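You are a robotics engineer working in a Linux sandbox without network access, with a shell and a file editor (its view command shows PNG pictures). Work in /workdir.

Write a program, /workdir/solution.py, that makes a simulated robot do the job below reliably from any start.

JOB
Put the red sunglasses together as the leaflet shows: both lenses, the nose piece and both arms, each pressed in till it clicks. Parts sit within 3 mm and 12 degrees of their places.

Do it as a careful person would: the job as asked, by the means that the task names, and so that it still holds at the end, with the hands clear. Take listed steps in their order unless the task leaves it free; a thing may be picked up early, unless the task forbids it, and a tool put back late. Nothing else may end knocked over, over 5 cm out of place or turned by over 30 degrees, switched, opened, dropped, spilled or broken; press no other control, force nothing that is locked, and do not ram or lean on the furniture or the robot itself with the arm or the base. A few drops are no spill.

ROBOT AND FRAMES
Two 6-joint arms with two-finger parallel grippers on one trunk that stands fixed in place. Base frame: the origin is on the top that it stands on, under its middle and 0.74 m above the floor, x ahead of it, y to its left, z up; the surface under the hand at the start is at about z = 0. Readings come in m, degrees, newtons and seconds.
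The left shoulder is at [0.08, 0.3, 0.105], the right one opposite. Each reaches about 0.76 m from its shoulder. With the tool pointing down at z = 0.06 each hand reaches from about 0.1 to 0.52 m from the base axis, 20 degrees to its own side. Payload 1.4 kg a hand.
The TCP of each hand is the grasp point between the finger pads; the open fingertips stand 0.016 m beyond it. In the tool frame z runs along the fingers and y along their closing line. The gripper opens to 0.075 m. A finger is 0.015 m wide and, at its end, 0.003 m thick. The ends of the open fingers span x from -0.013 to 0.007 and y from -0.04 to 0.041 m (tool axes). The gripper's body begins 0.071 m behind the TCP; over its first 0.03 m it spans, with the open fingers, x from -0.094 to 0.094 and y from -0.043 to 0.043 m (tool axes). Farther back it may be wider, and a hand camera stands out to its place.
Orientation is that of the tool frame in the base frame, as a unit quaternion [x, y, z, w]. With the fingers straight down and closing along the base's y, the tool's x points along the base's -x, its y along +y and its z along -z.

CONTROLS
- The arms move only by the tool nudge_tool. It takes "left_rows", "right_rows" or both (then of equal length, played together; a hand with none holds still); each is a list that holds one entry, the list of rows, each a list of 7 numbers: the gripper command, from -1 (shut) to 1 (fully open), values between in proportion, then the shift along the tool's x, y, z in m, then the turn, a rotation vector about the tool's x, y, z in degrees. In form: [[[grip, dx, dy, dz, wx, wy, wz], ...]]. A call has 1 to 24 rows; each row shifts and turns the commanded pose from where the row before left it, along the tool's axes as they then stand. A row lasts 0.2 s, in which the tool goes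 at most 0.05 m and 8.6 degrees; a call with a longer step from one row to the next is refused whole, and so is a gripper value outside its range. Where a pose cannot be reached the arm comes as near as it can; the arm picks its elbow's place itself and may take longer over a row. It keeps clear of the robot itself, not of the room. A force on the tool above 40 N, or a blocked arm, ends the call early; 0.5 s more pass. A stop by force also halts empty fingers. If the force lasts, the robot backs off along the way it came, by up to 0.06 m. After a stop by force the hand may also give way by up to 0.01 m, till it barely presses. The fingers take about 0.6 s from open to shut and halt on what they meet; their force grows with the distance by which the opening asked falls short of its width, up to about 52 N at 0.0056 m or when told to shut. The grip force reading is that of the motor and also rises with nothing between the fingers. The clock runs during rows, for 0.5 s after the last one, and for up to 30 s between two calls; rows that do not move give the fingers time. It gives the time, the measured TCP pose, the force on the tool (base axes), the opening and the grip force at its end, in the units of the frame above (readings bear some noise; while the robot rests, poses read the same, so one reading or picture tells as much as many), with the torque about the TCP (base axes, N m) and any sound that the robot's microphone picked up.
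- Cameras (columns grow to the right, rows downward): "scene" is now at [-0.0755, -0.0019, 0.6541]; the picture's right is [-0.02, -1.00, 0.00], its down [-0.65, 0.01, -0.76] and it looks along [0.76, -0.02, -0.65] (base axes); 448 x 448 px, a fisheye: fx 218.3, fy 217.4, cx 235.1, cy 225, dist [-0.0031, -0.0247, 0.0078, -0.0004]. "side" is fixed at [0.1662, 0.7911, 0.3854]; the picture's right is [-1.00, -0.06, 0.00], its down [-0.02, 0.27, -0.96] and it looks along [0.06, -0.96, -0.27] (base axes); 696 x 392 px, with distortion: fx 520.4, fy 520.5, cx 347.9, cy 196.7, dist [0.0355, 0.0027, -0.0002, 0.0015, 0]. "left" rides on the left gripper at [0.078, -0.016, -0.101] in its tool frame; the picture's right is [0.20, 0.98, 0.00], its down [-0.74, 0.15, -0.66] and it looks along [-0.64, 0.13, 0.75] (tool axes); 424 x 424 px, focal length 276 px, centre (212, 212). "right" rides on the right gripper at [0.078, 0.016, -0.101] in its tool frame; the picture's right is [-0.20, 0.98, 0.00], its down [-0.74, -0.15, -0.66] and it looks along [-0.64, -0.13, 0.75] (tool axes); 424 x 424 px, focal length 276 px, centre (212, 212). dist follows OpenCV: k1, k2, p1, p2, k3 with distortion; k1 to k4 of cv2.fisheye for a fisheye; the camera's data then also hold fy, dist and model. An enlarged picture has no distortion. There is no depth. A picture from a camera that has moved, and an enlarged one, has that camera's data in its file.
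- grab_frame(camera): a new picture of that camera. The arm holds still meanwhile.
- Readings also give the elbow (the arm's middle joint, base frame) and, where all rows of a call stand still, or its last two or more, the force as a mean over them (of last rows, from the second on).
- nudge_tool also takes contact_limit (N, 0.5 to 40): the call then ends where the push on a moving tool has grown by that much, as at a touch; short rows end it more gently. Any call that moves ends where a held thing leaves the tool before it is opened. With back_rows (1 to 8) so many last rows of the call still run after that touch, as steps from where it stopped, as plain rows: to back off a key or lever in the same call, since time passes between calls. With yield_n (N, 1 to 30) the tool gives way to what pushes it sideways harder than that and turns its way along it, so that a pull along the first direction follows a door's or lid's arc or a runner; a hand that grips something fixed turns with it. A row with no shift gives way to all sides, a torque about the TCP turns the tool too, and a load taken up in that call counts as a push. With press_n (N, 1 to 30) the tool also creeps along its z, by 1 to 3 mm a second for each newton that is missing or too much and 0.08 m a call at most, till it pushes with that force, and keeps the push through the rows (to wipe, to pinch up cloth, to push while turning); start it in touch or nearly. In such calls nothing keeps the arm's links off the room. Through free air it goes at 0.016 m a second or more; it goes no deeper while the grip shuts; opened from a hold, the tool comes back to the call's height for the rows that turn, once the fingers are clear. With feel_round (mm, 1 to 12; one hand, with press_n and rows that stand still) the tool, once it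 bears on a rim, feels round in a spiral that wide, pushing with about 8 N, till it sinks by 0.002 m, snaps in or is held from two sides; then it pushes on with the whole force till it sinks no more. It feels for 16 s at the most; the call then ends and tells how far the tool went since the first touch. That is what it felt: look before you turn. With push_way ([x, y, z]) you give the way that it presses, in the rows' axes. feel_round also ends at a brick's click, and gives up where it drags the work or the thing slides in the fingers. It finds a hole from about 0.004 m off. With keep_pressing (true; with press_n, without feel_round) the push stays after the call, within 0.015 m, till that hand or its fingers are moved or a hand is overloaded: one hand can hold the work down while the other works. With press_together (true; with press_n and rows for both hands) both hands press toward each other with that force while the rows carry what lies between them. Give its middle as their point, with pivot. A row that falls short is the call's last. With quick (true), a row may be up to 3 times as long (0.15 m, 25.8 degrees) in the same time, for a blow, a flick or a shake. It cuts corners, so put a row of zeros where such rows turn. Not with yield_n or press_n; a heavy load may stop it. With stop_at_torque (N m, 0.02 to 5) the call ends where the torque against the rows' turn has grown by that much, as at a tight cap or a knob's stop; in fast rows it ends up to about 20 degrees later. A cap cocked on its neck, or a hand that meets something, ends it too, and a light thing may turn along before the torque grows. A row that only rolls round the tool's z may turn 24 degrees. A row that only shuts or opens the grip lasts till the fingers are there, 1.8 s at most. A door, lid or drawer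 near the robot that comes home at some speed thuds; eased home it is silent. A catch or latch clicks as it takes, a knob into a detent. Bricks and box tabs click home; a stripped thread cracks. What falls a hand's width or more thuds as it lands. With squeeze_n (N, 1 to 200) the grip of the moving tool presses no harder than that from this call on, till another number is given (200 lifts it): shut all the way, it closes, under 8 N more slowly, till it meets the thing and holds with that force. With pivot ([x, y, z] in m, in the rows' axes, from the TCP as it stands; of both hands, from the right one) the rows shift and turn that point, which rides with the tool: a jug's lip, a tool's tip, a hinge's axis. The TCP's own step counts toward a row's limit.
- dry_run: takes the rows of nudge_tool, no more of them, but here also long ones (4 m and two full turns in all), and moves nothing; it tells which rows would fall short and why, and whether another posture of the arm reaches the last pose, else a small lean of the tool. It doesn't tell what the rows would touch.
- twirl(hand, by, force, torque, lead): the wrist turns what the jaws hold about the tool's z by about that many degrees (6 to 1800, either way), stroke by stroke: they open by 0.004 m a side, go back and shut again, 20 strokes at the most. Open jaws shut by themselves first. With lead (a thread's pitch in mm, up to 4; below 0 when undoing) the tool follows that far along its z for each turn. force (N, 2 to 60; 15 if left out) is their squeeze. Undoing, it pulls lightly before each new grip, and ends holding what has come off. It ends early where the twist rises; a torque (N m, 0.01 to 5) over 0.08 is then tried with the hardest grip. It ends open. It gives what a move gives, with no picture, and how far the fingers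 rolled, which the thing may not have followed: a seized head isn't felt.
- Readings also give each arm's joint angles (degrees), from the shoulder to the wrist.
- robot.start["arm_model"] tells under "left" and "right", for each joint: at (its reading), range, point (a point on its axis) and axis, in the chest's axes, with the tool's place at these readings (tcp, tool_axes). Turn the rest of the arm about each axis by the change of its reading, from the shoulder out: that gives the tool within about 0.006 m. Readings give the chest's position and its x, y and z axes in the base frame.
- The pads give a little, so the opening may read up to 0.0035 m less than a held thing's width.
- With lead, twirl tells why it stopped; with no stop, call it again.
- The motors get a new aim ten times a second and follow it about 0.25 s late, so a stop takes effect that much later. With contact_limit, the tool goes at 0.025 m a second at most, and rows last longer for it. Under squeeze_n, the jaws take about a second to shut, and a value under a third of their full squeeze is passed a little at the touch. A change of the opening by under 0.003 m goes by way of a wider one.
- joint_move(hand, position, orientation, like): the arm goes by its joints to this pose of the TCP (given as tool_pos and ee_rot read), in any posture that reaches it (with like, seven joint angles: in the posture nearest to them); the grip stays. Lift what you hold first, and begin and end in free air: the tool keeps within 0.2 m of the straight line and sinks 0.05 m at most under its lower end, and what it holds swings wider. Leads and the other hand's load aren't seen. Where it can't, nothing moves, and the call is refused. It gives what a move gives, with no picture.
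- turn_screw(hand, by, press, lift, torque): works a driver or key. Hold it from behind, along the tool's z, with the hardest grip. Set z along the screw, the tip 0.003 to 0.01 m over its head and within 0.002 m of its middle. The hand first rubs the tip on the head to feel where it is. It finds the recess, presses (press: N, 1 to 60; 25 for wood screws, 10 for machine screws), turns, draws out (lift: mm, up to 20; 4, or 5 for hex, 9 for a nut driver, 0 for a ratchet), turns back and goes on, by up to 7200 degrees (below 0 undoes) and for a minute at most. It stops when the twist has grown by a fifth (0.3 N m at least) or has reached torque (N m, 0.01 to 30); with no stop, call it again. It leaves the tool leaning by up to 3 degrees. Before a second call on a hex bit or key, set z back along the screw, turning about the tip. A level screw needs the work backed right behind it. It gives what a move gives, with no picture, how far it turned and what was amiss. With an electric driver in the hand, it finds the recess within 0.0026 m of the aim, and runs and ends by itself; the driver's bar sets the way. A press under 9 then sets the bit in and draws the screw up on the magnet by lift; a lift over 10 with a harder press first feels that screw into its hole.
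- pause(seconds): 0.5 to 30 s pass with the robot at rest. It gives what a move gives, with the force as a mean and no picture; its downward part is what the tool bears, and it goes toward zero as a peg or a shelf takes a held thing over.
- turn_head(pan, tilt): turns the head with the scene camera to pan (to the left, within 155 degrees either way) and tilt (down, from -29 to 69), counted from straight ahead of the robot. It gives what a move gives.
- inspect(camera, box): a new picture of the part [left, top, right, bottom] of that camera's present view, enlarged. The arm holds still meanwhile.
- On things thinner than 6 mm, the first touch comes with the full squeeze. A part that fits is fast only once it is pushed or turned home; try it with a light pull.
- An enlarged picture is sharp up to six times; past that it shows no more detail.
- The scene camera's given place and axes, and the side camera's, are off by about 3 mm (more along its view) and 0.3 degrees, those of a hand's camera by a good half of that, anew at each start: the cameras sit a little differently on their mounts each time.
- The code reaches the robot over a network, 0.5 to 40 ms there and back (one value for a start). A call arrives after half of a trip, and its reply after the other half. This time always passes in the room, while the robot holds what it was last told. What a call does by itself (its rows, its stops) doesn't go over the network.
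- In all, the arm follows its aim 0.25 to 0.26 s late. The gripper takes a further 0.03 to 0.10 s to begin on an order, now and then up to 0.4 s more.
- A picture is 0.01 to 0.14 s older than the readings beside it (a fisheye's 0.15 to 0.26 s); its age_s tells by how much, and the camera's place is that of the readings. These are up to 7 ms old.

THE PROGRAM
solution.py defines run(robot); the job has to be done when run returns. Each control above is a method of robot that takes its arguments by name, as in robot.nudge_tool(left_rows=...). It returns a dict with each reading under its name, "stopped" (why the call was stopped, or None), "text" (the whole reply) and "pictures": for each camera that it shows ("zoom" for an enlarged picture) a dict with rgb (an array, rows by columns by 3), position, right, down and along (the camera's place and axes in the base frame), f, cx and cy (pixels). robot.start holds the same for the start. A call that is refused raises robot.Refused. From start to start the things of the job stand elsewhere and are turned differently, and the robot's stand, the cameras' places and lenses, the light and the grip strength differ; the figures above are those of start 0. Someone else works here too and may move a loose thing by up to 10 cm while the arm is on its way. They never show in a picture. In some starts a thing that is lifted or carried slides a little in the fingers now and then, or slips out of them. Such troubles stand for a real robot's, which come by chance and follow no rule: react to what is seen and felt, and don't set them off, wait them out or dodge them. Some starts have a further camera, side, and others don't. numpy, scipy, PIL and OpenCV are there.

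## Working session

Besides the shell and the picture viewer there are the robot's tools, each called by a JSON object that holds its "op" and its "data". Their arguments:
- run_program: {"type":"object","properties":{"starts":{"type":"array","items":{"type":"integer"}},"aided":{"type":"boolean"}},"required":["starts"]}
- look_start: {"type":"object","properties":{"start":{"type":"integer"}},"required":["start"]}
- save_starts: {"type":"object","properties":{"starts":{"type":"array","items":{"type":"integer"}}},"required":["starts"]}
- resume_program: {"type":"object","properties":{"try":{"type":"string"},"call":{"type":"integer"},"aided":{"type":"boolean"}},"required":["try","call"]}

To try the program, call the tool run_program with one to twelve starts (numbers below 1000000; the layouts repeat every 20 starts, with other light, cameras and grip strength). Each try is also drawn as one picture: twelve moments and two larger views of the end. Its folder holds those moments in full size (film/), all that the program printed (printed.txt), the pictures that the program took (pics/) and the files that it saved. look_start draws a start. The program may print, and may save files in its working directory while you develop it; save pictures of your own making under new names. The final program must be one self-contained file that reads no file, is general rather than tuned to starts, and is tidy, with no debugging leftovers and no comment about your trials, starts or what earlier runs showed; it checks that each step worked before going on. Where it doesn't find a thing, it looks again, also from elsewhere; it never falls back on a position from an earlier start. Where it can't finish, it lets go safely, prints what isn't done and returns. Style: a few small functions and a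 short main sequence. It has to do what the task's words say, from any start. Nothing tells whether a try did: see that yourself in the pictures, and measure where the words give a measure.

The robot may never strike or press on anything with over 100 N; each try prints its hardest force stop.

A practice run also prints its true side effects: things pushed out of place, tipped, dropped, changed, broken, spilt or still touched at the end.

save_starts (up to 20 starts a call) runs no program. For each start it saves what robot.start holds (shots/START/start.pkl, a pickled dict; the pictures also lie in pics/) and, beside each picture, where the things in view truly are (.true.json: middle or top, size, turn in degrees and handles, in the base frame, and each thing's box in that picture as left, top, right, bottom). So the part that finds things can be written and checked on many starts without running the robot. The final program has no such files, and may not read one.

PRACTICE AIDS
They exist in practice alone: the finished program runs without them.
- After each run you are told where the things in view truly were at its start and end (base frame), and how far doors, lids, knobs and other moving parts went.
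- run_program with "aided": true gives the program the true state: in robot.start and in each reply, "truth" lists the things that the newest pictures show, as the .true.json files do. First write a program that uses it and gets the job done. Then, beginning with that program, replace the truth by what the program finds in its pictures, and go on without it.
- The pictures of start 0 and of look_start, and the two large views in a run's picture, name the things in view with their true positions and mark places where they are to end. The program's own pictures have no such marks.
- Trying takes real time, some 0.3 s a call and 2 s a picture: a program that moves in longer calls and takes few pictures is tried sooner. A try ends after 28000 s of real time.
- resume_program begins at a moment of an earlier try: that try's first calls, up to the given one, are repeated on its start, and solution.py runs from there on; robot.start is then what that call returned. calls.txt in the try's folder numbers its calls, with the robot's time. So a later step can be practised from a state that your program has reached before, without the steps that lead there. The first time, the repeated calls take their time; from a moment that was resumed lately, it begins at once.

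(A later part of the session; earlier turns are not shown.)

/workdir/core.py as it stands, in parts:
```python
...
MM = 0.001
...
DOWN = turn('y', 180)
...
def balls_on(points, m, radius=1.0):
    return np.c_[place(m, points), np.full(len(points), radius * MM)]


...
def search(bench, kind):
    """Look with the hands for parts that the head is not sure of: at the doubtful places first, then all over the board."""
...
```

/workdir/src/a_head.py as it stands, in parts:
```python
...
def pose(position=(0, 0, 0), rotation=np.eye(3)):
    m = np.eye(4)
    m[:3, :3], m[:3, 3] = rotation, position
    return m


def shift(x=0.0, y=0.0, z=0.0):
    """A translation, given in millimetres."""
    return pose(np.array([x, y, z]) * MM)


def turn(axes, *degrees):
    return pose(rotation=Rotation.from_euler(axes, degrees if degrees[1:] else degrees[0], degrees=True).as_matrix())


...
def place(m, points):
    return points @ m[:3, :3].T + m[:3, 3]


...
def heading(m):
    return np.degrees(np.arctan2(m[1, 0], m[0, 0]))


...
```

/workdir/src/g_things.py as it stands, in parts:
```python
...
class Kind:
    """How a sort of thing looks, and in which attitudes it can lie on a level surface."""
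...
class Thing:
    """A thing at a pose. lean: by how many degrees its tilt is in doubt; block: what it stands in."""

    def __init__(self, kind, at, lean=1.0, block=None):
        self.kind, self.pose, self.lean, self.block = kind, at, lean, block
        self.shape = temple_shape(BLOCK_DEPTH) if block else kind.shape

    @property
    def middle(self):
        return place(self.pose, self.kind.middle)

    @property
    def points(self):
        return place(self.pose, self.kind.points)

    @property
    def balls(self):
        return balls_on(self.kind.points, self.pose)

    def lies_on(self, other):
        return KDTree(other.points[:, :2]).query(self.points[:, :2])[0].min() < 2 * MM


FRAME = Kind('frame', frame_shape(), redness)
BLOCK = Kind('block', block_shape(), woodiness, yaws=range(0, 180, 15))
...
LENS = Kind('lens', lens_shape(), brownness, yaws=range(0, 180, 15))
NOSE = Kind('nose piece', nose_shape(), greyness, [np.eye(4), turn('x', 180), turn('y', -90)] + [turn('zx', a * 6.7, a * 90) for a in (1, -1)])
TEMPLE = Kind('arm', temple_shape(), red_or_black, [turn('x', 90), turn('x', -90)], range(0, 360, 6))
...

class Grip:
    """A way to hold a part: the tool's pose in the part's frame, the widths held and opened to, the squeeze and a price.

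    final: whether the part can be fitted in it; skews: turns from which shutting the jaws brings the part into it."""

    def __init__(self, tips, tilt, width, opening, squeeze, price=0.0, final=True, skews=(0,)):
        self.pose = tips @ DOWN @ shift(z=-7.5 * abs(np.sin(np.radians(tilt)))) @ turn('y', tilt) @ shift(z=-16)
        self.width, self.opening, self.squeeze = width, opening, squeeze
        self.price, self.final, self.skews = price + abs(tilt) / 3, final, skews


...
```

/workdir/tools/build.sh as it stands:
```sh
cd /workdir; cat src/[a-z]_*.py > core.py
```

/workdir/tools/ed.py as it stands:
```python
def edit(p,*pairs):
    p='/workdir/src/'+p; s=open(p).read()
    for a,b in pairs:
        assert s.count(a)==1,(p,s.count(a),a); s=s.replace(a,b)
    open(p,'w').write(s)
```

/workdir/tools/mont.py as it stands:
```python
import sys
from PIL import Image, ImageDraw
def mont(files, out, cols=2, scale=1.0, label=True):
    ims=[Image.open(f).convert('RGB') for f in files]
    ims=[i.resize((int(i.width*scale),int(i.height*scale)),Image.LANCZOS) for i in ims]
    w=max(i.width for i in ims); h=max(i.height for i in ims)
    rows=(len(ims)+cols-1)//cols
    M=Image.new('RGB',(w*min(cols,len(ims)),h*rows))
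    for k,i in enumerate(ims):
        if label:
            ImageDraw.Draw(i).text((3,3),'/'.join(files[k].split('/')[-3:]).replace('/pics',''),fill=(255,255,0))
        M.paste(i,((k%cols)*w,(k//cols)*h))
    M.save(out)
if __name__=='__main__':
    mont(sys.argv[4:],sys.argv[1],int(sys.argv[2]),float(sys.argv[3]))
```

{"op": "run_program", "data": {"starts": [51,71,60,65,66,70]}}

```text
start 51: the program ran to its end; ended at 337 s after 280 calls; force stops 0; side effects: none; picture: runs/030_start51/film.png
truly, at the start (base frame, m): dark lens middle [0.244, 0.12, 0.024], turned -90.0 degrees; sunglasses arm middle [0.347, 0.112, 0.08], turned -90.0 degrees; dark lens middle [0.244, -0.18, 0.024], turned -90.0 degrees; sunglasses arm middle [0.347, -0.168, 0.08], turned -90.0 degrees; nose piece middle [0.156, -0.057, 0.01], turned 167.0 degrees; green work board middle [0.334, -0.03, 0.019], turned -90.0 degrees; sunglasses frame middle [0.274, -0.03, 0.016], turned -90.0 degrees; leaflet middle [0.617, 0.028, 0.133], turned -90.0 degrees; folded grey t-shirt middle [0.15, 0.648, 0.029], turned -89.0 degrees
truly, at the end (base frame, m): dark lens middle [0.274, 0.004, 0.012], turned -89.0 degrees; sunglasses arm middle [0.274, 0.038, 0.081], turned -90.0 degrees; dark lens middle [0.274, -0.065, 0.012], turned -91.0 degrees; sunglasses arm middle [0.274, -0.099, 0.081], turned -91.0 degrees; nose piece middle [0.275, -0.03, 0.021], turned -90.0 degrees; green work board middle [0.334, -0.03, 0.019], turned -90.0 degrees; sunglasses frame middle [0.274, -0.03, 0.016], turned -90.0 degrees; leaflet middle [0.617, 0.028, 0.133], turned -90.0 degrees; folded grey t-shirt middle [0.15, 0.648, 0.029], turned -89.0 degrees
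All five parts have clicked in.
calls 280 t 337.1 cpu 32

start 71: the program ran to its end; ended at 1139 s after 581 calls; force stops 0; side effects: none; picture: runs/030_start71/film.png
truly, at the start (base frame, m): dark lens middle [0.244, 0.12, 0.024], turned -90.0 degrees; sunglasses arm middle [0.347, 0.112, 0.08], turned -90.0 degrees; dark lens middle [0.244, -0.18, 0.024], turned -90.0 degrees; sunglasses arm middle [0.347, -0.168, 0.08], turned -90.0 degrees; nose piece middle [0.156, -0.057, 0.01], turned 167.0 degrees; green work board middle [0.334, -0.03, 0.019], turned -90.0 degrees; sunglasses frame middle [0.274, -0.03, 0.016], turned -90.0 degrees; leaflet middle [0.617, 0.028, 0.133], turned -90.0 degrees; folded grey t-shirt middle [0.15, 0.648, 0.029], turned -89.0 degrees
truly, at the end (base frame, m): dark lens middle [0.275, 0.005, 0.012], turned -89.0 degrees; sunglasses arm middle [0.347, 0.11, 0.08], turned -90.0 degrees; dark lens middle [0.275, -0.064, 0.012], turned 90.0 degrees; sunglasses arm middle [0.348, -0.17, 0.08], turned -90.0 degrees; nose piece middle [0.16, -0.058, 0.007], turned 84.0 degrees; green work board middle [0.335, -0.03, 0.019], turned -90.0 degrees; sunglasses frame middle [0.275, -0.03, 0.016], turned -90.0 degrees; leaflet middle [0.617, 0.028, 0.133], turned -90.0 degrees; folded grey t-shirt middle [0.15, 0.648, 0.029], turned -89.0 degrees
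Setback: no way to take the nose piece.
Setback: no way to take the nose piece.
Setback: no way to take the nose piece.
Setback: no way to take the nose piece.
Setback: no way to take the nose piece.
Not fitted: nose piece, left arm, right arm
calls 581 t 1138.6 cpu 385

start 60: the program ran to its end; ended at 213 s after 173 calls; force stops 0; side effects: none; picture: runs/030_start60/film.png
truly, at the start (base frame, m): dark lens middle [0.194, 0.07, 0.024], turned -90.0 degrees; sunglasses arm middle [0.297, 0.062, 0.08], turned -90.0 degrees; dark lens middle [0.194, -0.23, 0.024], turned -90.0 degrees; sunglasses arm middle [0.297, -0.218, 0.08], turned -90.0 degrees; nose piece middle [0.322, -0.156, 0.015], turned -29.0 degrees; green work board middle [0.284, -0.08, 0.019], turned -90.0 degrees; sunglasses frame middle [0.224, -0.08, 0.016], turned -90.0 degrees; leaflet middle [0.58, -0.054, 0.133], turned -90.0 degrees; folded grey t-shirt middle [0.1, 0.598, 0.029], turned -89.0 degrees; folded grey t-shirt middle [0.107, 0.601, 0.009], turned -91.0 degrees
truly, at the end (base frame, m): dark lens middle [0.204, -0.019, 0.015], turned -96.0 degrees; sunglasses arm middle [0.297, 0.062, 0.08], turned -90.0 degrees; dark lens middle [0.194, -0.23, 0.024], turned -90.0 degrees; sunglasses arm middle [0.297, -0.218, 0.08], turned -90.0 degrees; nose piece middle [0.322, -0.156, 0.015], turned -29.0 degrees; green work board middle [0.284, -0.08, 0.019], turned -90.0 degrees; sunglasses frame middle [0.224, -0.08, 0.016], turned -90.0 degrees; leaflet middle [0.58, -0.054, 0.133], turned -90.0 degrees; folded grey t-shirt middle [0.1, 0.598, 0.029], turned -89.0 degrees; folded grey t-shirt middle [0.107, 0.601, 0.009], turned -91.0 degrees
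Setback: no way to take the left lens.
Setback: no way to take the left lens.
Setback: no way to take the left lens.
Setback: no way to take the left lens.
Setback: no way to take the left lens.
Not fitted: left lens, right lens, nose piece, left arm, right arm
calls 173 t 213.1 cpu 56

start 65: the program ran to its end; ended at 294 s after 259 calls; force stops 0; side effects: none; picture: runs/030_start65/film.png
truly, at the start (base frame, m): dark lens middle [0.244, 0.17, 0.024], turned -90.0 degrees; sunglasses arm middle [0.347, 0.162, 0.08], turned -90.0 degrees; dark lens middle [0.244, -0.13, 0.024], turned -90.0 degrees; sunglasses arm middle [0.347, -0.118, 0.08], turned -90.0 degrees; nose piece middle [0.414, 0.052, 0.015], turned 126.0 degrees; leaflet middle [0.627, 0.129, 0.133], turned -92.0 degrees; green work board middle [0.334, 0.02, 0.019], turned -90.0 degrees; sunglasses frame middle [0.274, 0.02, 0.016], turned -90.0 degrees
truly, at the end (base frame, m): dark lens middle [0.274, 0.055, 0.012], turned -90.0 degrees; sunglasses arm middle [0.274, 0.089, 0.081], turned -89.0 degrees; dark lens middle [0.274, -0.014, 0.012], turned -90.0 degrees; sunglasses arm middle [0.275, -0.048, 0.081], turned -90.0 degrees; nose piece middle [0.275, 0.02, 0.021], turned -90.0 degrees; leaflet middle [0.627, 0.129, 0.133], turned -92.0 degrees; green work board middle [0.334, 0.02, 0.019], turned -90.0 degrees; sunglasses frame middle [0.274, 0.02, 0.016], turned -90.0 degrees
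All five parts have clicked in.
calls 259 t 294.3 cpu 21

start 66: the program ran to its end; ended at 346 s after 312 calls; force stops 0; side effects: none; picture: runs/030_start66/film.png
truly, at the start (base frame, m): dark lens middle [0.244, 0.12, 0.024], turned -90.0 degrees; sunglasses arm middle [0.347, 0.112, 0.08], turned -90.0 degrees; dark lens middle [0.244, -0.18, 0.024], turned -90.0 degrees; sunglasses arm middle [0.347, -0.168, 0.08], turned -90.0 degrees; nose piece middle [0.417, 0.093, 0.015], turned 151.0 degrees; green work board middle [0.334, -0.03, 0.019], turned -90.0 degrees; sunglasses frame middle [0.274, -0.03, 0.016], turned -90.0 degrees; leaflet middle [0.628, -0.026, 0.133], turned -87.0 degrees; folded grey t-shirt middle [0.15, 0.648, 0.029], turned -89.0 degrees
truly, at the end (base frame, m): dark lens middle [0.273, 0.005, 0.012], turned -89.0 degrees; sunglasses arm middle [0.274, 0.039, 0.081], turned -90.0 degrees; dark lens middle [0.274, -0.064, 0.012], turned -90.0 degrees; sunglasses arm middle [0.275, -0.098, 0.081], turned -90.0 degrees; nose piece middle [0.274, -0.03, 0.021], turned -90.0 degrees; green work board middle [0.334, -0.03, 0.019], turned -90.0 degrees; sunglasses frame middle [0.273, -0.03, 0.016], turned -90.0 degrees; leaflet middle [0.628, -0.026, 0.133], turned -87.0 degrees; folded grey t-shirt middle [0.15, 0.648, 0.029], turned -89.0 degrees
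All five parts have clicked in.
calls 312 t 346.2 cpu 30

start 70: the program ran to its end; ended at 320 s after 269 calls; force stops 0; side effects: none; picture: runs/030_start70/film.png
truly, at the start (base frame, m): dark lens middle [0.244, 0.17, 0.024], turned -90.0 degrees; sunglasses arm middle [0.347, 0.162, 0.08], turned -90.0 degrees; dark lens middle [0.244, -0.13, 0.024], turned -90.0 degrees; sunglasses arm middle [0.347, -0.118, 0.08], turned -90.0 degrees; nose piece middle [0.296, -0.153, 0.015], turned 92.0 degrees; green work board middle [0.334, 0.02, 0.019], turned -90.0 degrees; sunglasses frame middle [0.274, 0.02, 0.016], turned -90.0 degrees; leaflet middle [0.627, 0.05, 0.133], turned -91.0 degrees
truly, at the end (base frame, m): dark lens middle [0.274, 0.055, 0.012], turned -89.0 degrees; sunglasses arm middle [0.274, 0.089, 0.081], turned -90.0 degrees; dark lens middle [0.274, -0.014, 0.012], turned -90.0 degrees; sunglasses arm middle [0.274, -0.048, 0.081], turned -90.0 degrees; nose piece middle [0.275, 0.02, 0.021], turned -88.0 degrees; green work board middle [0.334, 0.02, 0.019], turned -90.0 degrees; sunglasses frame middle [0.274, 0.02, 0.016], turned -90.0 degrees; leaflet middle [0.627, 0.05, 0.133], turned -91.0 degrees
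All five parts have clicked in.
calls 269 t 319.9 cpu 26
```

```bash
cd /workdir && cat > tools/qs.py <<'E'
import re,glob,sys
run,kind=sys.argv[1:3]
for f in sorted(glob.glob(f'/workdir/runs/{run}_start*/log.txt')):
    L=open(f).read().split('\n'); on=False; out=[]; qs=[]
    for l in L:
        if 'fit_part' in l: on=kind in l; out+=['|']*on
        if on:
            m=re.search(r'_load \w q([\d.]+)',l)
            if m: qs.append(float(m[1]))
            if 'sight_load' in l: out.append(f"{qs[0]*100:.0f}/{max(qs)*100:.0f}"); qs=[]
            if ' plan ' in l: out.append(re.search(r'plan (.*?) at',l)[1].replace('grip ','g').replace('skew ','s'))
            if 'clicks' in l: out.append(re.search(r'clicks (\d+ \w)',l)[1].replace(' ',''))
    print(f.split('/')[-2],' '.join(out))
E
python tools/qs.py 030 nose
```

```text
030_start51 | left g1 s0 left g1 s0 66/74 80/80 74/74 5T
030_start60 
030_start65 | left g0 s0 69/71 64/64 54/54 5T
030_start66 | left g0 s0 76/77 74/74 70/73 61/61 64/69 61/63 60/67 5F 59/62 72/84 80/86 47/66 42/68 49/64 47/61 5T
030_start70 | right g0 s-30 29/73 67/76 60/60 5T
030_start71 | left g4 s-30 | | | | | | | | left g1 s0 |
```

```bash
cd /workdir && head -42 runs/030_start60/log.txt | cut -c1-200; echo; grep -n "fit_part  nose" runs/030_start71/log.txt | head -1; awk '/fit_part  nose/{f=1} f' runs/030_start71/log.txt | head -50 | cut -c1-200; grep Setback runs/030_start71/log.txt
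```

```text
[8] survey frame [222. -79.   8.] -0; arm [303.  62.  12.] 0; arm [ 303. -220.   12.] -0; lens [193.  72.  19.] -1; lens [ 193. -230.   19.] 0; nose piece [ 325. -149.    8.] 61 hints []
[11 t10] go_and_watch left [242.2 -44.8  80.5] [180.   -9.9  44.8]
   001_frame l q0.95 [-1.09 -4.77  6.71] [-2.  -0.5  2.9]
[17 t23] go_and_watch right [ 249.8 -108.3   80.3] [-180.   -10.   -29.9]
   003_frame r q0.93 [ 7.3  -6.79  3.05] [-0.8 -0.5  1.1]
[18 t23] fit_part  left lens
[18 t23] plan left grip 1 skew 0 at [193.4  71.8  18.8] [ 0.  -0.  -0.7] stop False
[18 t23] hover 
   005_thing l q1.00 [-2.28 -2.07  0.81] [-0.8  0.2  0.9]
   006_thing l q1.00 [-0.72 -0.07  0.38] [-0.2  0.7  0.2]
   007_thing l q0.99 [ 1.07  0.22 -0.36] [-0.   0.2  0.1]
   008_thing l q0.97 [-0.34  0.25  0.  ] [ 0.1 -0.   0.1]
[43 t50] take w 38.1 held [1.04 0.03 0.08] [-0.  -0.1  0.1]
[44] !! nudge_tool stopped in row 5 (left hand): the held thing left the tool; the commanded pose is now the measured one [] [2.3, -5.1, 1.0] [-0.2, 0.3, -0.1]
Setback: the lens slipped out.
[44 t52] back_off 
[57] survey frame [222. -79.   8.] -0; arm [303.  62.  12.] 0; arm [ 303. -220.   12.] -0; lens [ 193. -230.   19.] 0; nose piece [ 324. -149.    8.] 63 hints [('lens', array([206., -18.,   8.]))]
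[57 t62] fit_part  left lens
[59 t70] go_and_watch right [187.9 -73.5  61.5] [-179.6    9.7 -104.3]
   009_frame r q0.82 [-1.76  0.66 -1.03] [-0.2  1.2  1. ]
   011_close lens q0.90 [204.3 -16.6  11. ] [ 10.8   8.6 175.7]
   012_close lens q0.90 [204.3 -16.6  11. ] [-10.8  -8.6  -4.2]
   013_close lens q0.75 [184.7  69.2  10.2] [ 11.1  -3.8 163.9]
[61 t70] look_closely lens [ 192.6 -230.3   18.8] [-0. -0.  0.]; nose piece [ 324.5 -148.5    8. ] [ 0.  -0.  62.6]; lens [204.3 -16.6  11. ] [ 10.8   8.6 175.7]
Setback: no way to take the left lens.
[61 t70] back_off 
[71] survey frame [222. -79.   8.] -0; arm [303.  62.  12.] 0; arm [ 303. -220.   12.] -0; lens [ 193. -230.   19.] -0; nose piece [ 325. -149.    8.] 61 hints [('lens', array([206., -18.,   8.]))]
[71 t78] fit_part  left lens
[73 t87] go_and_watch right [ 222.8 -135.    65.8] [180.   24.8 -75.2]
   014_frame r q0.81 [-2.25  0.75 -2.46] [-0.2  1.2  0.5]
   016_close lens q0.78 [203.3 -14.9  10.9] [-10.8  -8.2  -5.4]
   017_close lens q0.78 [203.3 -14.9  10.9] [-10.8  -8.2  -5.3]
   018_close lens q0.48 [205.1  44.5  25.7] [ 10.9 -11.3   3.4]
[75 t87] look_closely lens [ 192.6 -230.3   18.8] [-0.   0.  -0.2]; nose piece [ 324.8 -148.6    8. ] [-0.  -0.  60.6]; lens [203.3 -14.9  10.9] [-10.8  -8.2  -5.4]
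Setback: no way to take the left lens.
[75 t87] back_off 
[85] survey frame [222. -79.   8.] -0; arm [303.  62.  12.] 0; arm [ 303. -220.   12.] -0; lens [ 193. -230.   19.] -0; nose piece [ 324. -148.    8.] 63 hints [('lens', array([207., -18.,   8.]))]
[85 t95] fit_part  left lens
[87 t105] go_and_watch right [233.  -50.8  79.6] [-179.7   -9.7  -29.9]
   019_frame r q0.86 [ 2.04 -0.12  2.15] [0.2 0.  0.4]
   021_close lens q0.91 [202.9 -18.   10.8] [-10.8  -7.7  -4.5]
[89 t105] look_closely lens [ 192.6 -230.3   18.8] [-0.   0.  -0.1]; nose piece [ 324.5 -148.5    8. ] [ 0. -0. 63.]; lens [202.9 -18.   10.8] [-10.8  -7.7  -4.5]

92:[123 t148] fit_part  nose piece
[123 t148] fit_part  nose piece
[128 t161] go_and_watch right [ 199.7 -111.8   47.5] [179.7  25.1 -45.5]
   083_close nose piece q0.79 [161.8 -64.7   2.2] [ 25.8   2.6 -99.9]
   084_close nose piece q0.72 [40.2 24.5  0.2] [  1.    1.7 106.4]
[129 t161] look_closely nose piece [161.8 -64.7   2.2] [ 25.8   2.6 -99.9]
[129 t161] plan left grip 4 skew -30 at [161.8 -64.7   2.2] [ 25.8   2.6 -99.9] stop False
[129 t161] hover 
   085_thing l q0.79 [-1.48  2.96  1.95] [ 2.5 -1.3 -0.1]
   086_thing l q0.80 [-0.03  0.19 -0.12] [ 0.1 -0.1  0.3]
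   087_thing l q0.82 [ 0.47 -1.24  0.86] [-0.1  0.5 -0.6]
   088_thing l q0.82 [-0.25  0.3   0.08] [-0.6  0.9 -0.8]
Setback: the nose piece was not caught.
[156 t204] back_off 
[170] survey frame [279. -28.   8.] -0; arm [359. 112.  12.] 0; arm [ 359. -170.   12.] -0 hints [('nose piece', array([163., -57.,  10.]))]
[170 t218] fit_part  nose piece
[173 t228] go_and_watch right [ 203.7 -110.7   47. ] [179.8  25.  -44.9]
   089_close nose piece q0.63 [157.4 -65.2   6.4] [-91.4   7.3 -97.6]
   090_close nose piece q0.65 [42.9 19.5  1.9] [ 14.8  17.5 123.2]
[174 t228] look_closely 
[180 t250] go_and_watch left [107.2  52.7  48.9] [179.7  24.8  29.2]
[181 t250] look_closely 
[186 t261] go_and_watch right [419.3 -87.8  61.8] [179.7  10.  -74.8]
[187 t261] look_closely 
[188 t264] go_and_watch right [320.3 -67.1  60.5] [179.9  10.  -30. ]
   091_frame r q0.96 [ 0.05 -0.7  -0.87] [0.2 0.1 0.3]
[190 t264] look_closely 
[194 t269] go_and_watch right [190.9 -75.3  42.8] [179.8  25.2 -30. ]
   093_close nose piece q0.57 [173.9 -54.7   7.8] [-24.5 -13.9  66.3]
   094_close nose piece q0.30 [172.4 106.7   8.7] [ 16.4 -19.6  45.6]
   095_close nose piece q0.18 [-27.9 220.2  24.8] [134.4 -67.6  89.3]
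[195 t269] look_closely 
[196 t275] go_and_watch right [199.2 -83.4  79.8] [-179.9   -9.7  -14.9]
   096_close nose piece q0.81 [172.9 -64.5   9.8] [ 87.2   8.6 -94.9]
[197 t275] look_closely nose piece [172.9 -64.5   9.8] [ 87.2   8.6 -94.9]
Setback: no way to take the nose piece.
[197 t275] back_off 
[209] survey frame [279. -28.   8.] -0; arm [359. 112.  12.] 0; arm [ 359. -169.   12.] -0 hints [('nose piece', array([163., -57.,  10.]))]
[209 t291] fit_part  nose piece
[211 t302] go_and_watch right [ 202.6 -111.6   48.5] [179.8  24.8 -45.2]
   097_close nose piece q0.65 [171.6 -67.2   6.1] [ 88.2   7.6 -95.9]
   098_close nose piece q0.50 [43.8 18.6  2. ] [ 15.9  17.1 120.9]
[212 t302] look_closely 
[218 t326] go_and_watch left [107.   54.3  47.1] [179.7  24.6  29.4]
[219 t326] look_closely 
[223 t336] go_and_watch right [421.5 -88.8  62. ] [180.    9.8 -74.9]
[224 t336] look_closely 
[225 t339] go_and_watch right [322.6 -67.1  60. ] [-179.9   10.6  -29.8]
   099_frame r q0.95 [ 0.13 -0.96 -0.91] [0.2 0.2 0.2]
[227 t339] look_closely 
[230 t343] go_and_watch right [191.9 -70.7  46.4] [-179.    24.9  -29.6]
Setback: the nose piece was not caught.
Setback: no way to take the nose piece.
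Setback: no way to take the nose piece.
Setback: no way to take the nose piece.
Setback: no way to take the nose piece.
Setback: no way to take the nose piece.
Setback: no way to take the nose piece.
Setback: no way to take the nose piece.
Setback: no way to take the nose piece.
Setback: no way to take the nose piece.
```

```bash
cd /workdir && python tools/mont.py /tmp/m.png 4 0.8 runs/030_start71/08[389]_*.jpg runs/030_start71/09[367]_*.jpg runs/030_start60/011_close.jpg runs/030_start60/021_close.jpg
```

```text
(no output)
```

View /tmp/m.png

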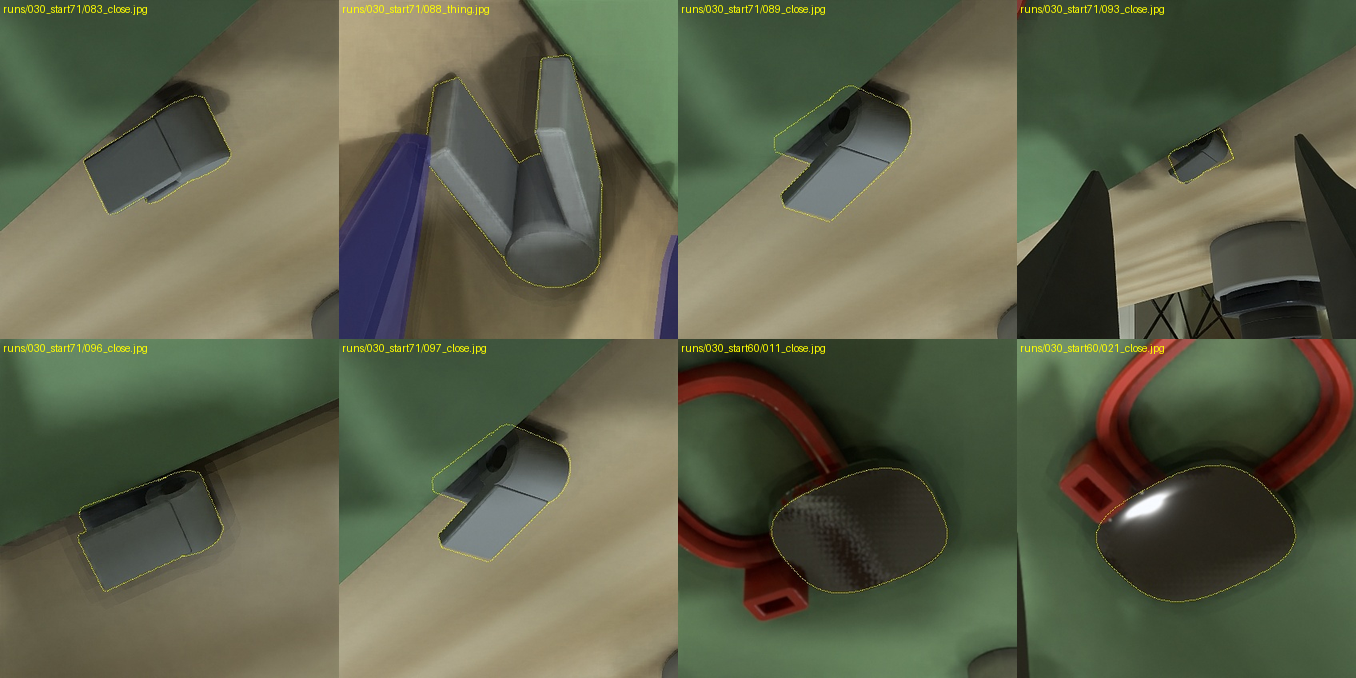

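```bash
cd /workdir && python - <<'E'
import sys; sys.path.insert(0,'tools')
from ed import edit
s=open('src/g_things.py').read()
i=s.index('class Grip:')
s=s[:i]+'''def pinch(tips, tilt):
    """The tool's pose with the lowest corners of its fingertips at this pose, tilted about its closing line."""
    return tips @ DOWN @ shift(z=-7.5 * abs(np.sin(np.radians(tilt)))) @ turn('y', tilt) @ shift(z=-16)


class Grip:
    """A way to hold a part: the tool's pose in the part's frame, the widths held and opened to, and a price.

    final: whether the part can be fitted in it; give: how many millimetres higher it still catches; skews: turns from
    which shutting the jaws brings the part into it; roll: how the part is tipped when it is set down."""

    def __init__(self, tool, width, opening, price, final, give, skews=(0,), roll=np.eye(4)):
        self.pose, self.width, self.opening, self.price = tool, width, opening, price
        self.final, self.give, self.skews, self.roll = final, give, skews, roll


def lens_grips():
    """Across the short way or, to get it out of a corner, the long way."""
    skews = (0, 20, -20, 180, 200, 160)
    return [Grip(pinch(shift(z=0.3) @ turn('z', yaw), 0), width, opening, price, not price, 7, skews)
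            for yaw, width, opening, price in ((90, 38.2, 54, 0), (-90, 38.2, 54, 0), (90, 38.2, 45, 4), (0, 50.2, 60, 6))]


def nose_grips():
    """Across the head: upright or tilted, with the jaws wide or narrow. Only one way round can the camera see the wings."""
    return [Grip(pinch(shift(z=4 - abs(tilt) / 20) @ turn('z', yaw), tilt), 13.2, opening, (34 - opening + abs(tilt)) / 3,
                 yaw == 0, 4 - abs(tilt) / 12, skews)
            for yaw, tilt in itertools.product((0, 180), (0, 15, -15, 28, -28))
            for opening, skews in ((34, (0, 15, -15, 30, -30)), (24, (0,)))]


def rolling_grips():
    """For a nose piece that has fallen over: endways, tilted one way to take it and the other to let it topple upright."""
    grips = []
    for rest, yaw, tilt, other in itertools.product(NOSE.rests[1:], (90, -90), (30, -30, 15, -15), (32, -32)):
        take, leave = (inv(rest) @ pinch(shift(z=1.5) @ turn('z', yaw), angle) for angle in (tilt, other))
        tipped = rest @ leave @ inv(take)
        if tipped[2, 2] > rest[2, 2] + 0.3:
            roll = inv(NOSE.rests[0]) @ pose(-place(tipped, NOSE.points).min(0) * [0, 0, 1]) @ tipped
            grips.append(Grip(take, 26.3, 40, 30 - abs(tilt - other) / 3, False, 4, roll=roll))
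    return grips


def temple_grips():
    """Across the flat of a standing arm; across the edges of one that lies, leaning far over its tip."""
    standing = [Grip(pinch(shift(-3, 0, 69) @ turn('z', yaw), tilt), 4.6, 60, yaw / 20 - tilt / 3, True, 1)
                for yaw in (0, 180) for tilt in (0, -10, -20)]
    return standing + [Grip(pinch(shift(z=62) @ turn('zx', yaw, 90) @ turn('z', 90) @ shift(z=-2.55), tilt), 8.5, 30, 20, True, 1.5)
                       for yaw in (0, 180) for tilt in (35, 28)]


GRIPS = {LENS: lens_grips(), NOSE: nose_grips() + rolling_grips(), TEMPLE: temple_grips()}
SQUEEZE = {LENS: 20, NOSE: 30, TEMPLE: 40}
'''
open('src/g_things.py','w').write(s)
edit('g_things.py',("turn('x', 180), turn('y', -90)] + [","turn('x', 180)] + ["))
E
sh tools/build.sh; python - <<'E'
import sys; sys.path.insert(0,'/workdir')
from dbg import *
def show(g,at):
    t=at@g.pose; return f"tcp {np.round(t[:3,3]*1000,1)} z {np.round(t[:3,2],2)} x {np.round(t[:3,0],2)} y {np.round(t[:3,1],2)}"
for g in GRIPS[TEMPLE][5:]:
    print('seat',show(g,np.eye(4)))
    for r in TEMPLE.rests: print('   rest',show(g,r),'tenon',np.round(r[:3,3]*1000))
for g in GRIPS[NOSE][20:]:
    print(show(g,NOSE.rests[0]@g.roll), np.round((NOSE.rests[0]@g.roll)[:3,2],2),g.price)
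print([np.round(r[:3,2],2) for r in NOSE.rests],[np.round(r[:3,0],2) for r in NOSE.rests])
E
```

```text
seat tcp [ 2.5 -0.  86.6] z [-0.34  0.   -0.94] x [ 0.94 -0.   -0.34] y [-0. -1.  0.]
   rest tcp [  9.8 -18.6   2.9] z [-0.34  0.94 -0.  ] x [ 0.94  0.34 -0.  ] y [-0. -0. -1.] tenon [ 7. 68.  3.]
   rest tcp [ 9.8 18.6  2.9] z [-0.34 -0.94 -0.  ] x [ 0.94 -0.34  0.  ] y [-0. -0.  1.] tenon [  7. -68.   3.]
seat tcp [  0.  -14.9  71.2] z [-0.    0.82 -0.57] x [-0.   -0.57 -0.82] y [-1.  0.  0.]
   rest tcp [  7.3  -3.2 -12. ] z [-0.    0.57  0.82] x [-0.    0.82 -0.57] y [-1. -0.  0.] tenon [ 7. 68.  3.]
   rest tcp [ 7.3  3.2 17.7] z [-0.   -0.57 -0.82] x [-0.   -0.82  0.57] y [-1.  0.  0.] tenon [  7. -68.   3.]
seat tcp [  0.  -15.1  69.5] z [-0.    0.88 -0.47] x [-0.   -0.47 -0.88] y [-1.  0.  0.]
   rest tcp [  7.3  -1.5 -12.2] z [-0.    0.47  0.88] x [-0.    0.88 -0.47] y [-1. -0.  0.] tenon [ 7. 68.  3.]
   rest tcp [ 7.3  1.5 17.9] z [-0.   -0.47 -0.88] x [-0.   -0.88  0.47] y [-1.  0.  0.] tenon [  7. -68.   3.]
seat tcp [ -0.  -14.9  52.8] z [0.   0.82 0.57] x [ 0.   -0.57  0.82] y [ 1. -0. -0.]
   rest tcp [  7.3  15.2 -12. ] z [ 0.   -0.57  0.82] x [ 0.   -0.82 -0.57] y [ 1.  0. -0.] tenon [ 7. 68.  3.]
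   rest tcp [  7.3 -15.2  17.7] z [ 0.    0.57 -0.82] x [0.   0.82 0.57] y [ 1. -0. -0.] tenon [  7. -68.   3.]
seat tcp [ -0.  -15.1  54.5] z [0.   0.88 0.47] x [ 0.   -0.47  0.88] y [ 1. -0. -0.]
   rest tcp [  7.3  13.5 -12.2] z [ 0.   -0.47  0.88] x [ 0.   -0.88 -0.47] y [ 1.  0. -0.] tenon [ 7. 68.  3.]
   rest tcp [  7.3 -13.5  17.9] z [ 0.    0.47 -0.88] x [0.   0.88 0.47] y [ 1. -0. -0.] tenon [  7. -68.   3.]
tcp [-0.  -8.5 22.9] z [ 0.    0.53 -0.85] x [-0.   -0.85 -0.53] y [-1.  0.  0.] [ 0.    0.88 -0.47] 9.333333333333332
tcp [ 0.   8.5 22.9] z [-0.   -0.53 -0.85] x [-0.   -0.85  0.53] y [-1.  0.  0.] [-0.   -0.88 -0.47] 9.333333333333332
tcp [-0.  -8.5 21.2] z [ 0.    0.53 -0.85] x [-0.   -0.85 -0.53] y [-1.  0. -0.] [ 0.    0.73 -0.68] 14.333333333333334
tcp [ 0.   8.5 21.2] z [-0.   -0.53 -0.85] x [-0.   -0.85  0.53] y [-1.  0. -0.] [-0.   -0.73 -0.68] 14.333333333333334
tcp [-0.   8.5 22.9] z [ 0.   -0.53 -0.85] x [-0.    0.85 -0.53] y [ 1.  0. -0.] [ 0.   -0.88 -0.47] 9.333333333333332
tcp [ 0.  -8.5 22.9] z [-0.    0.53 -0.85] x [-0.    0.85  0.53] y [1. 0. 0.] [-0.    0.88 -0.47] 9.333333333333332
tcp [-0.   8.5 21.2] z [ 0.   -0.53 -0.85] x [-0.    0.85 -0.53] y [1. 0. 0.] [ 0.   -0.73 -0.68] 14.333333333333334
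tcp [ 0.  -8.5 21.2] z [-0.    0.53 -0.85] x [-0.    0.85  0.53] y [ 1.  0. -0.] [-0.    0.73 -0.68] 14.333333333333334
tcp [ 0.   8.5 21.7] z [-0.   -0.53 -0.85] x [-0.   -0.85  0.53] y [-1.  0.  0.] [ 0.   -0.47  0.88] 9.333333333333332
tcp [ 0.   8.5 20.5] z [-0.   -0.53 -0.85] x [-0.   -0.85  0.53] y [-1.  0.  0.] [ 0.   -0.68  0.73] 14.333333333333334
tcp [-0.   8.5 21.7] z [ 0.   -0.53 -0.85] x [-0.    0.85 -0.53] y [ 1.  0. -0.] [-0.   -0.47  0.88] 9.333333333333332
tcp [-0.   8.5 20.5] z [ 0.   -0.53 -0.85] x [-0.    0.85 -0.53] y [ 1.  0. -0.] [-0.   -0.68  0.73] 14.333333333333334
tcp [-0.  -8.5 21.7] z [ 0.    0.53 -0.85] x [-0.   -0.85 -0.53] y [-1.  0.  0.] [-0.    0.47  0.88] 9.333333333333332
tcp [ 0.  -8.5 20.5] z [ 0.    0.53 -0.85] x [-0.   -0.85 -0.53] y [-1.  0.  0.] [-0.    0.68  0.73] 14.333333333333334
tcp [ 0.  -8.5 21.7] z [-0.    0.53 -0.85] x [-0.    0.85  0.53] y [ 1.  0. -0.] [0.   0.47 0.88] 9.333333333333332
tcp [ 0.  -8.5 20.5] z [-0.    0.53 -0.85] x [-0.    0.85  0.53] y [ 1.  0. -0.] [0.   0.68 0.73] 14.333333333333334
[array([0., 0., 1.]), array([ 0., -0., -1.]), array([ 0., -1.,  0.]), array([0., 1., 0.])] [array([1., 0., 0.]), array([1., 0., 0.]), array([0.99, 0.  , 0.12]), array([ 0.99, -0.  ,  0.12])]
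```

```bash
cd /workdir && python - <<'E'
import sys; sys.path.insert(0,'tools')
from ed import edit
edit('g_things.py',("""    return standing + [Grip(pinch(shift(z=62) @ turn('zx', yaw, 90) @ turn('z', 90) @ shift(z=-2.55), tilt), 8.5, 30, 20, True, 1.5)
                       for yaw in (0, 180) for tilt in (35, 28)]""",
"""    return standing + [Grip(pinch(shift(z=62) @ turn('zxz', -90, 90, yaw) @ shift(z=-2.55), tilt), 8.5, 30, 20 + tilt / 3, True, 1.5)
                       for yaw in (0, 180) for tilt in (-35, -27)]"""))
edit('g_things.py',("""    @property
    def balls(self):
        return balls_on(self.kind.points, self.pose)
""","""    @property
    def balls(self):
        return balls_on(self.kind.points[~in_rims(self.kind.points, 0.5)] if self.kind is FRAME else self.kind.points, self.pose)

    @property
    def leans(self):
        return max(rest[2, :3] @ self.pose[2, :3] for rest in self.kind.rests) < np.cos(np.radians(5))

    @property
    def as_gripped(self):
        \"\"\"The pose that grips refer to: a lens is taken as if it lay level.\"\"\"
        level = pose((*self.middle[:2], self.points[:, 2].min() - self.kind.points[:, 2].min())) @ turn('z', heading(self.pose))
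        return level if self.kind is LENS else self.pose
"""),
("FRAME = Kind(",'''def in_rims(points, margin):
    """Which of these points, given in the frame's axes, lie within the rims or so many millimetres round them."""
    x, y, _ = abs(points).T / MM
    return (x / (24 + margin)) ** 3 + (abs(y - 34.4) / (30 + margin)) ** 3 < 1


FRAME = Kind('''))
E
sh tools/build.sh; python - <<'E'
import sys; sys.path.insert(0,'/workdir')
from dbg import *
def show(g,at):
    t=at@g.pose; return f"tcp {np.round(t[:3,3]*1000,1)} z {np.round(t[:3,2],2)} x {np.round(t[:3,0],2)} y {np.round(t[:3,1],2)}"
for g in GRIPS[TEMPLE][6::2]:
    print('seat',show(g,np.eye(4)))
    for r in TEMPLE.rests: print('   rest',show(g,r),'tenon',np.round(r[:3,3]*1000))
print(LENS.rests[0], len(FRAME.points), len(Thing(FRAME,np.eye(4)).balls))
E
```

```text
seat tcp [ -0.  -14.9  71.2] z [ 0.    0.82 -0.57] x [-0.    0.57  0.82] y [1. 0. 0.]
   rest tcp [  7.3  -3.2 -12. ] z [0.   0.57 0.82] x [-0.   -0.82  0.57] y [ 1. -0.  0.] tenon [ 7. 68.  3.]
   rest tcp [ 7.3  3.2 17.7] z [ 0.   -0.57 -0.82] x [-0.    0.82 -0.57] y [1. 0. 0.] tenon [  7. -68.   3.]
seat tcp [ 0.  14.9 71.2] z [-0.   -0.82 -0.57] x [ 0.   -0.57  0.82] y [-1.  0.  0.]
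   rest tcp [ 7.3 -3.2 17.7] z [-0.    0.57 -0.82] x [ 0.   -0.82 -0.57] y [-1. -0.  0.] tenon [ 7. 68.  3.]
   rest tcp [  7.3   3.2 -12. ] z [-0.   -0.57  0.82] x [0.   0.82 0.57] y [-1.  0. -0.] tenon [  7. -68.   3.]
[[ 1.  0.  0.  0.]
 [ 0.  1.  0.  0.]
 [ 0.  0.  1. -0.]
 [ 0.  0.  0.  1.]] 888 121
```

```bash
cd /workdir && python - <<'E'
import re,glob,numpy as np
Z={'lens':[], 'nose':[], 'arm':[]}; W=[]
for f in sorted(glob.glob('runs/0[23][680]_start*/log.txt')):
    L=open(f).read().split('\n'); k=None
    for i,l in enumerate(L):
        m=re.search(r'fit_part .*(lens|nose|arm)',l)
        if m: k=m[1]; first=True
        m=re.search(r'_thing \w q[\d.]+ \[(.*?)\]',l)
        if m and first: Z[k].append(float(m[1].split()[2])); first=False
        m=re.search(r'clicks \d+ True.*\] \[(.*?)\] \[',l)
        if m and k=='lens': W.append(float(m[1].split()[2]))
for k,v in Z.items(): print(k,len(v),np.round(np.mean(v),2),np.round(np.std(v),2))
print('tcp z at lens click',np.mean(W),np.std(W))
E
```

```text
lens 55 1.52 1.16
nose 28 -1.22 2.36
arm 46 -3.04 1.07
tcp z at lens click 28.16111111111111 0.5306936992928555
```

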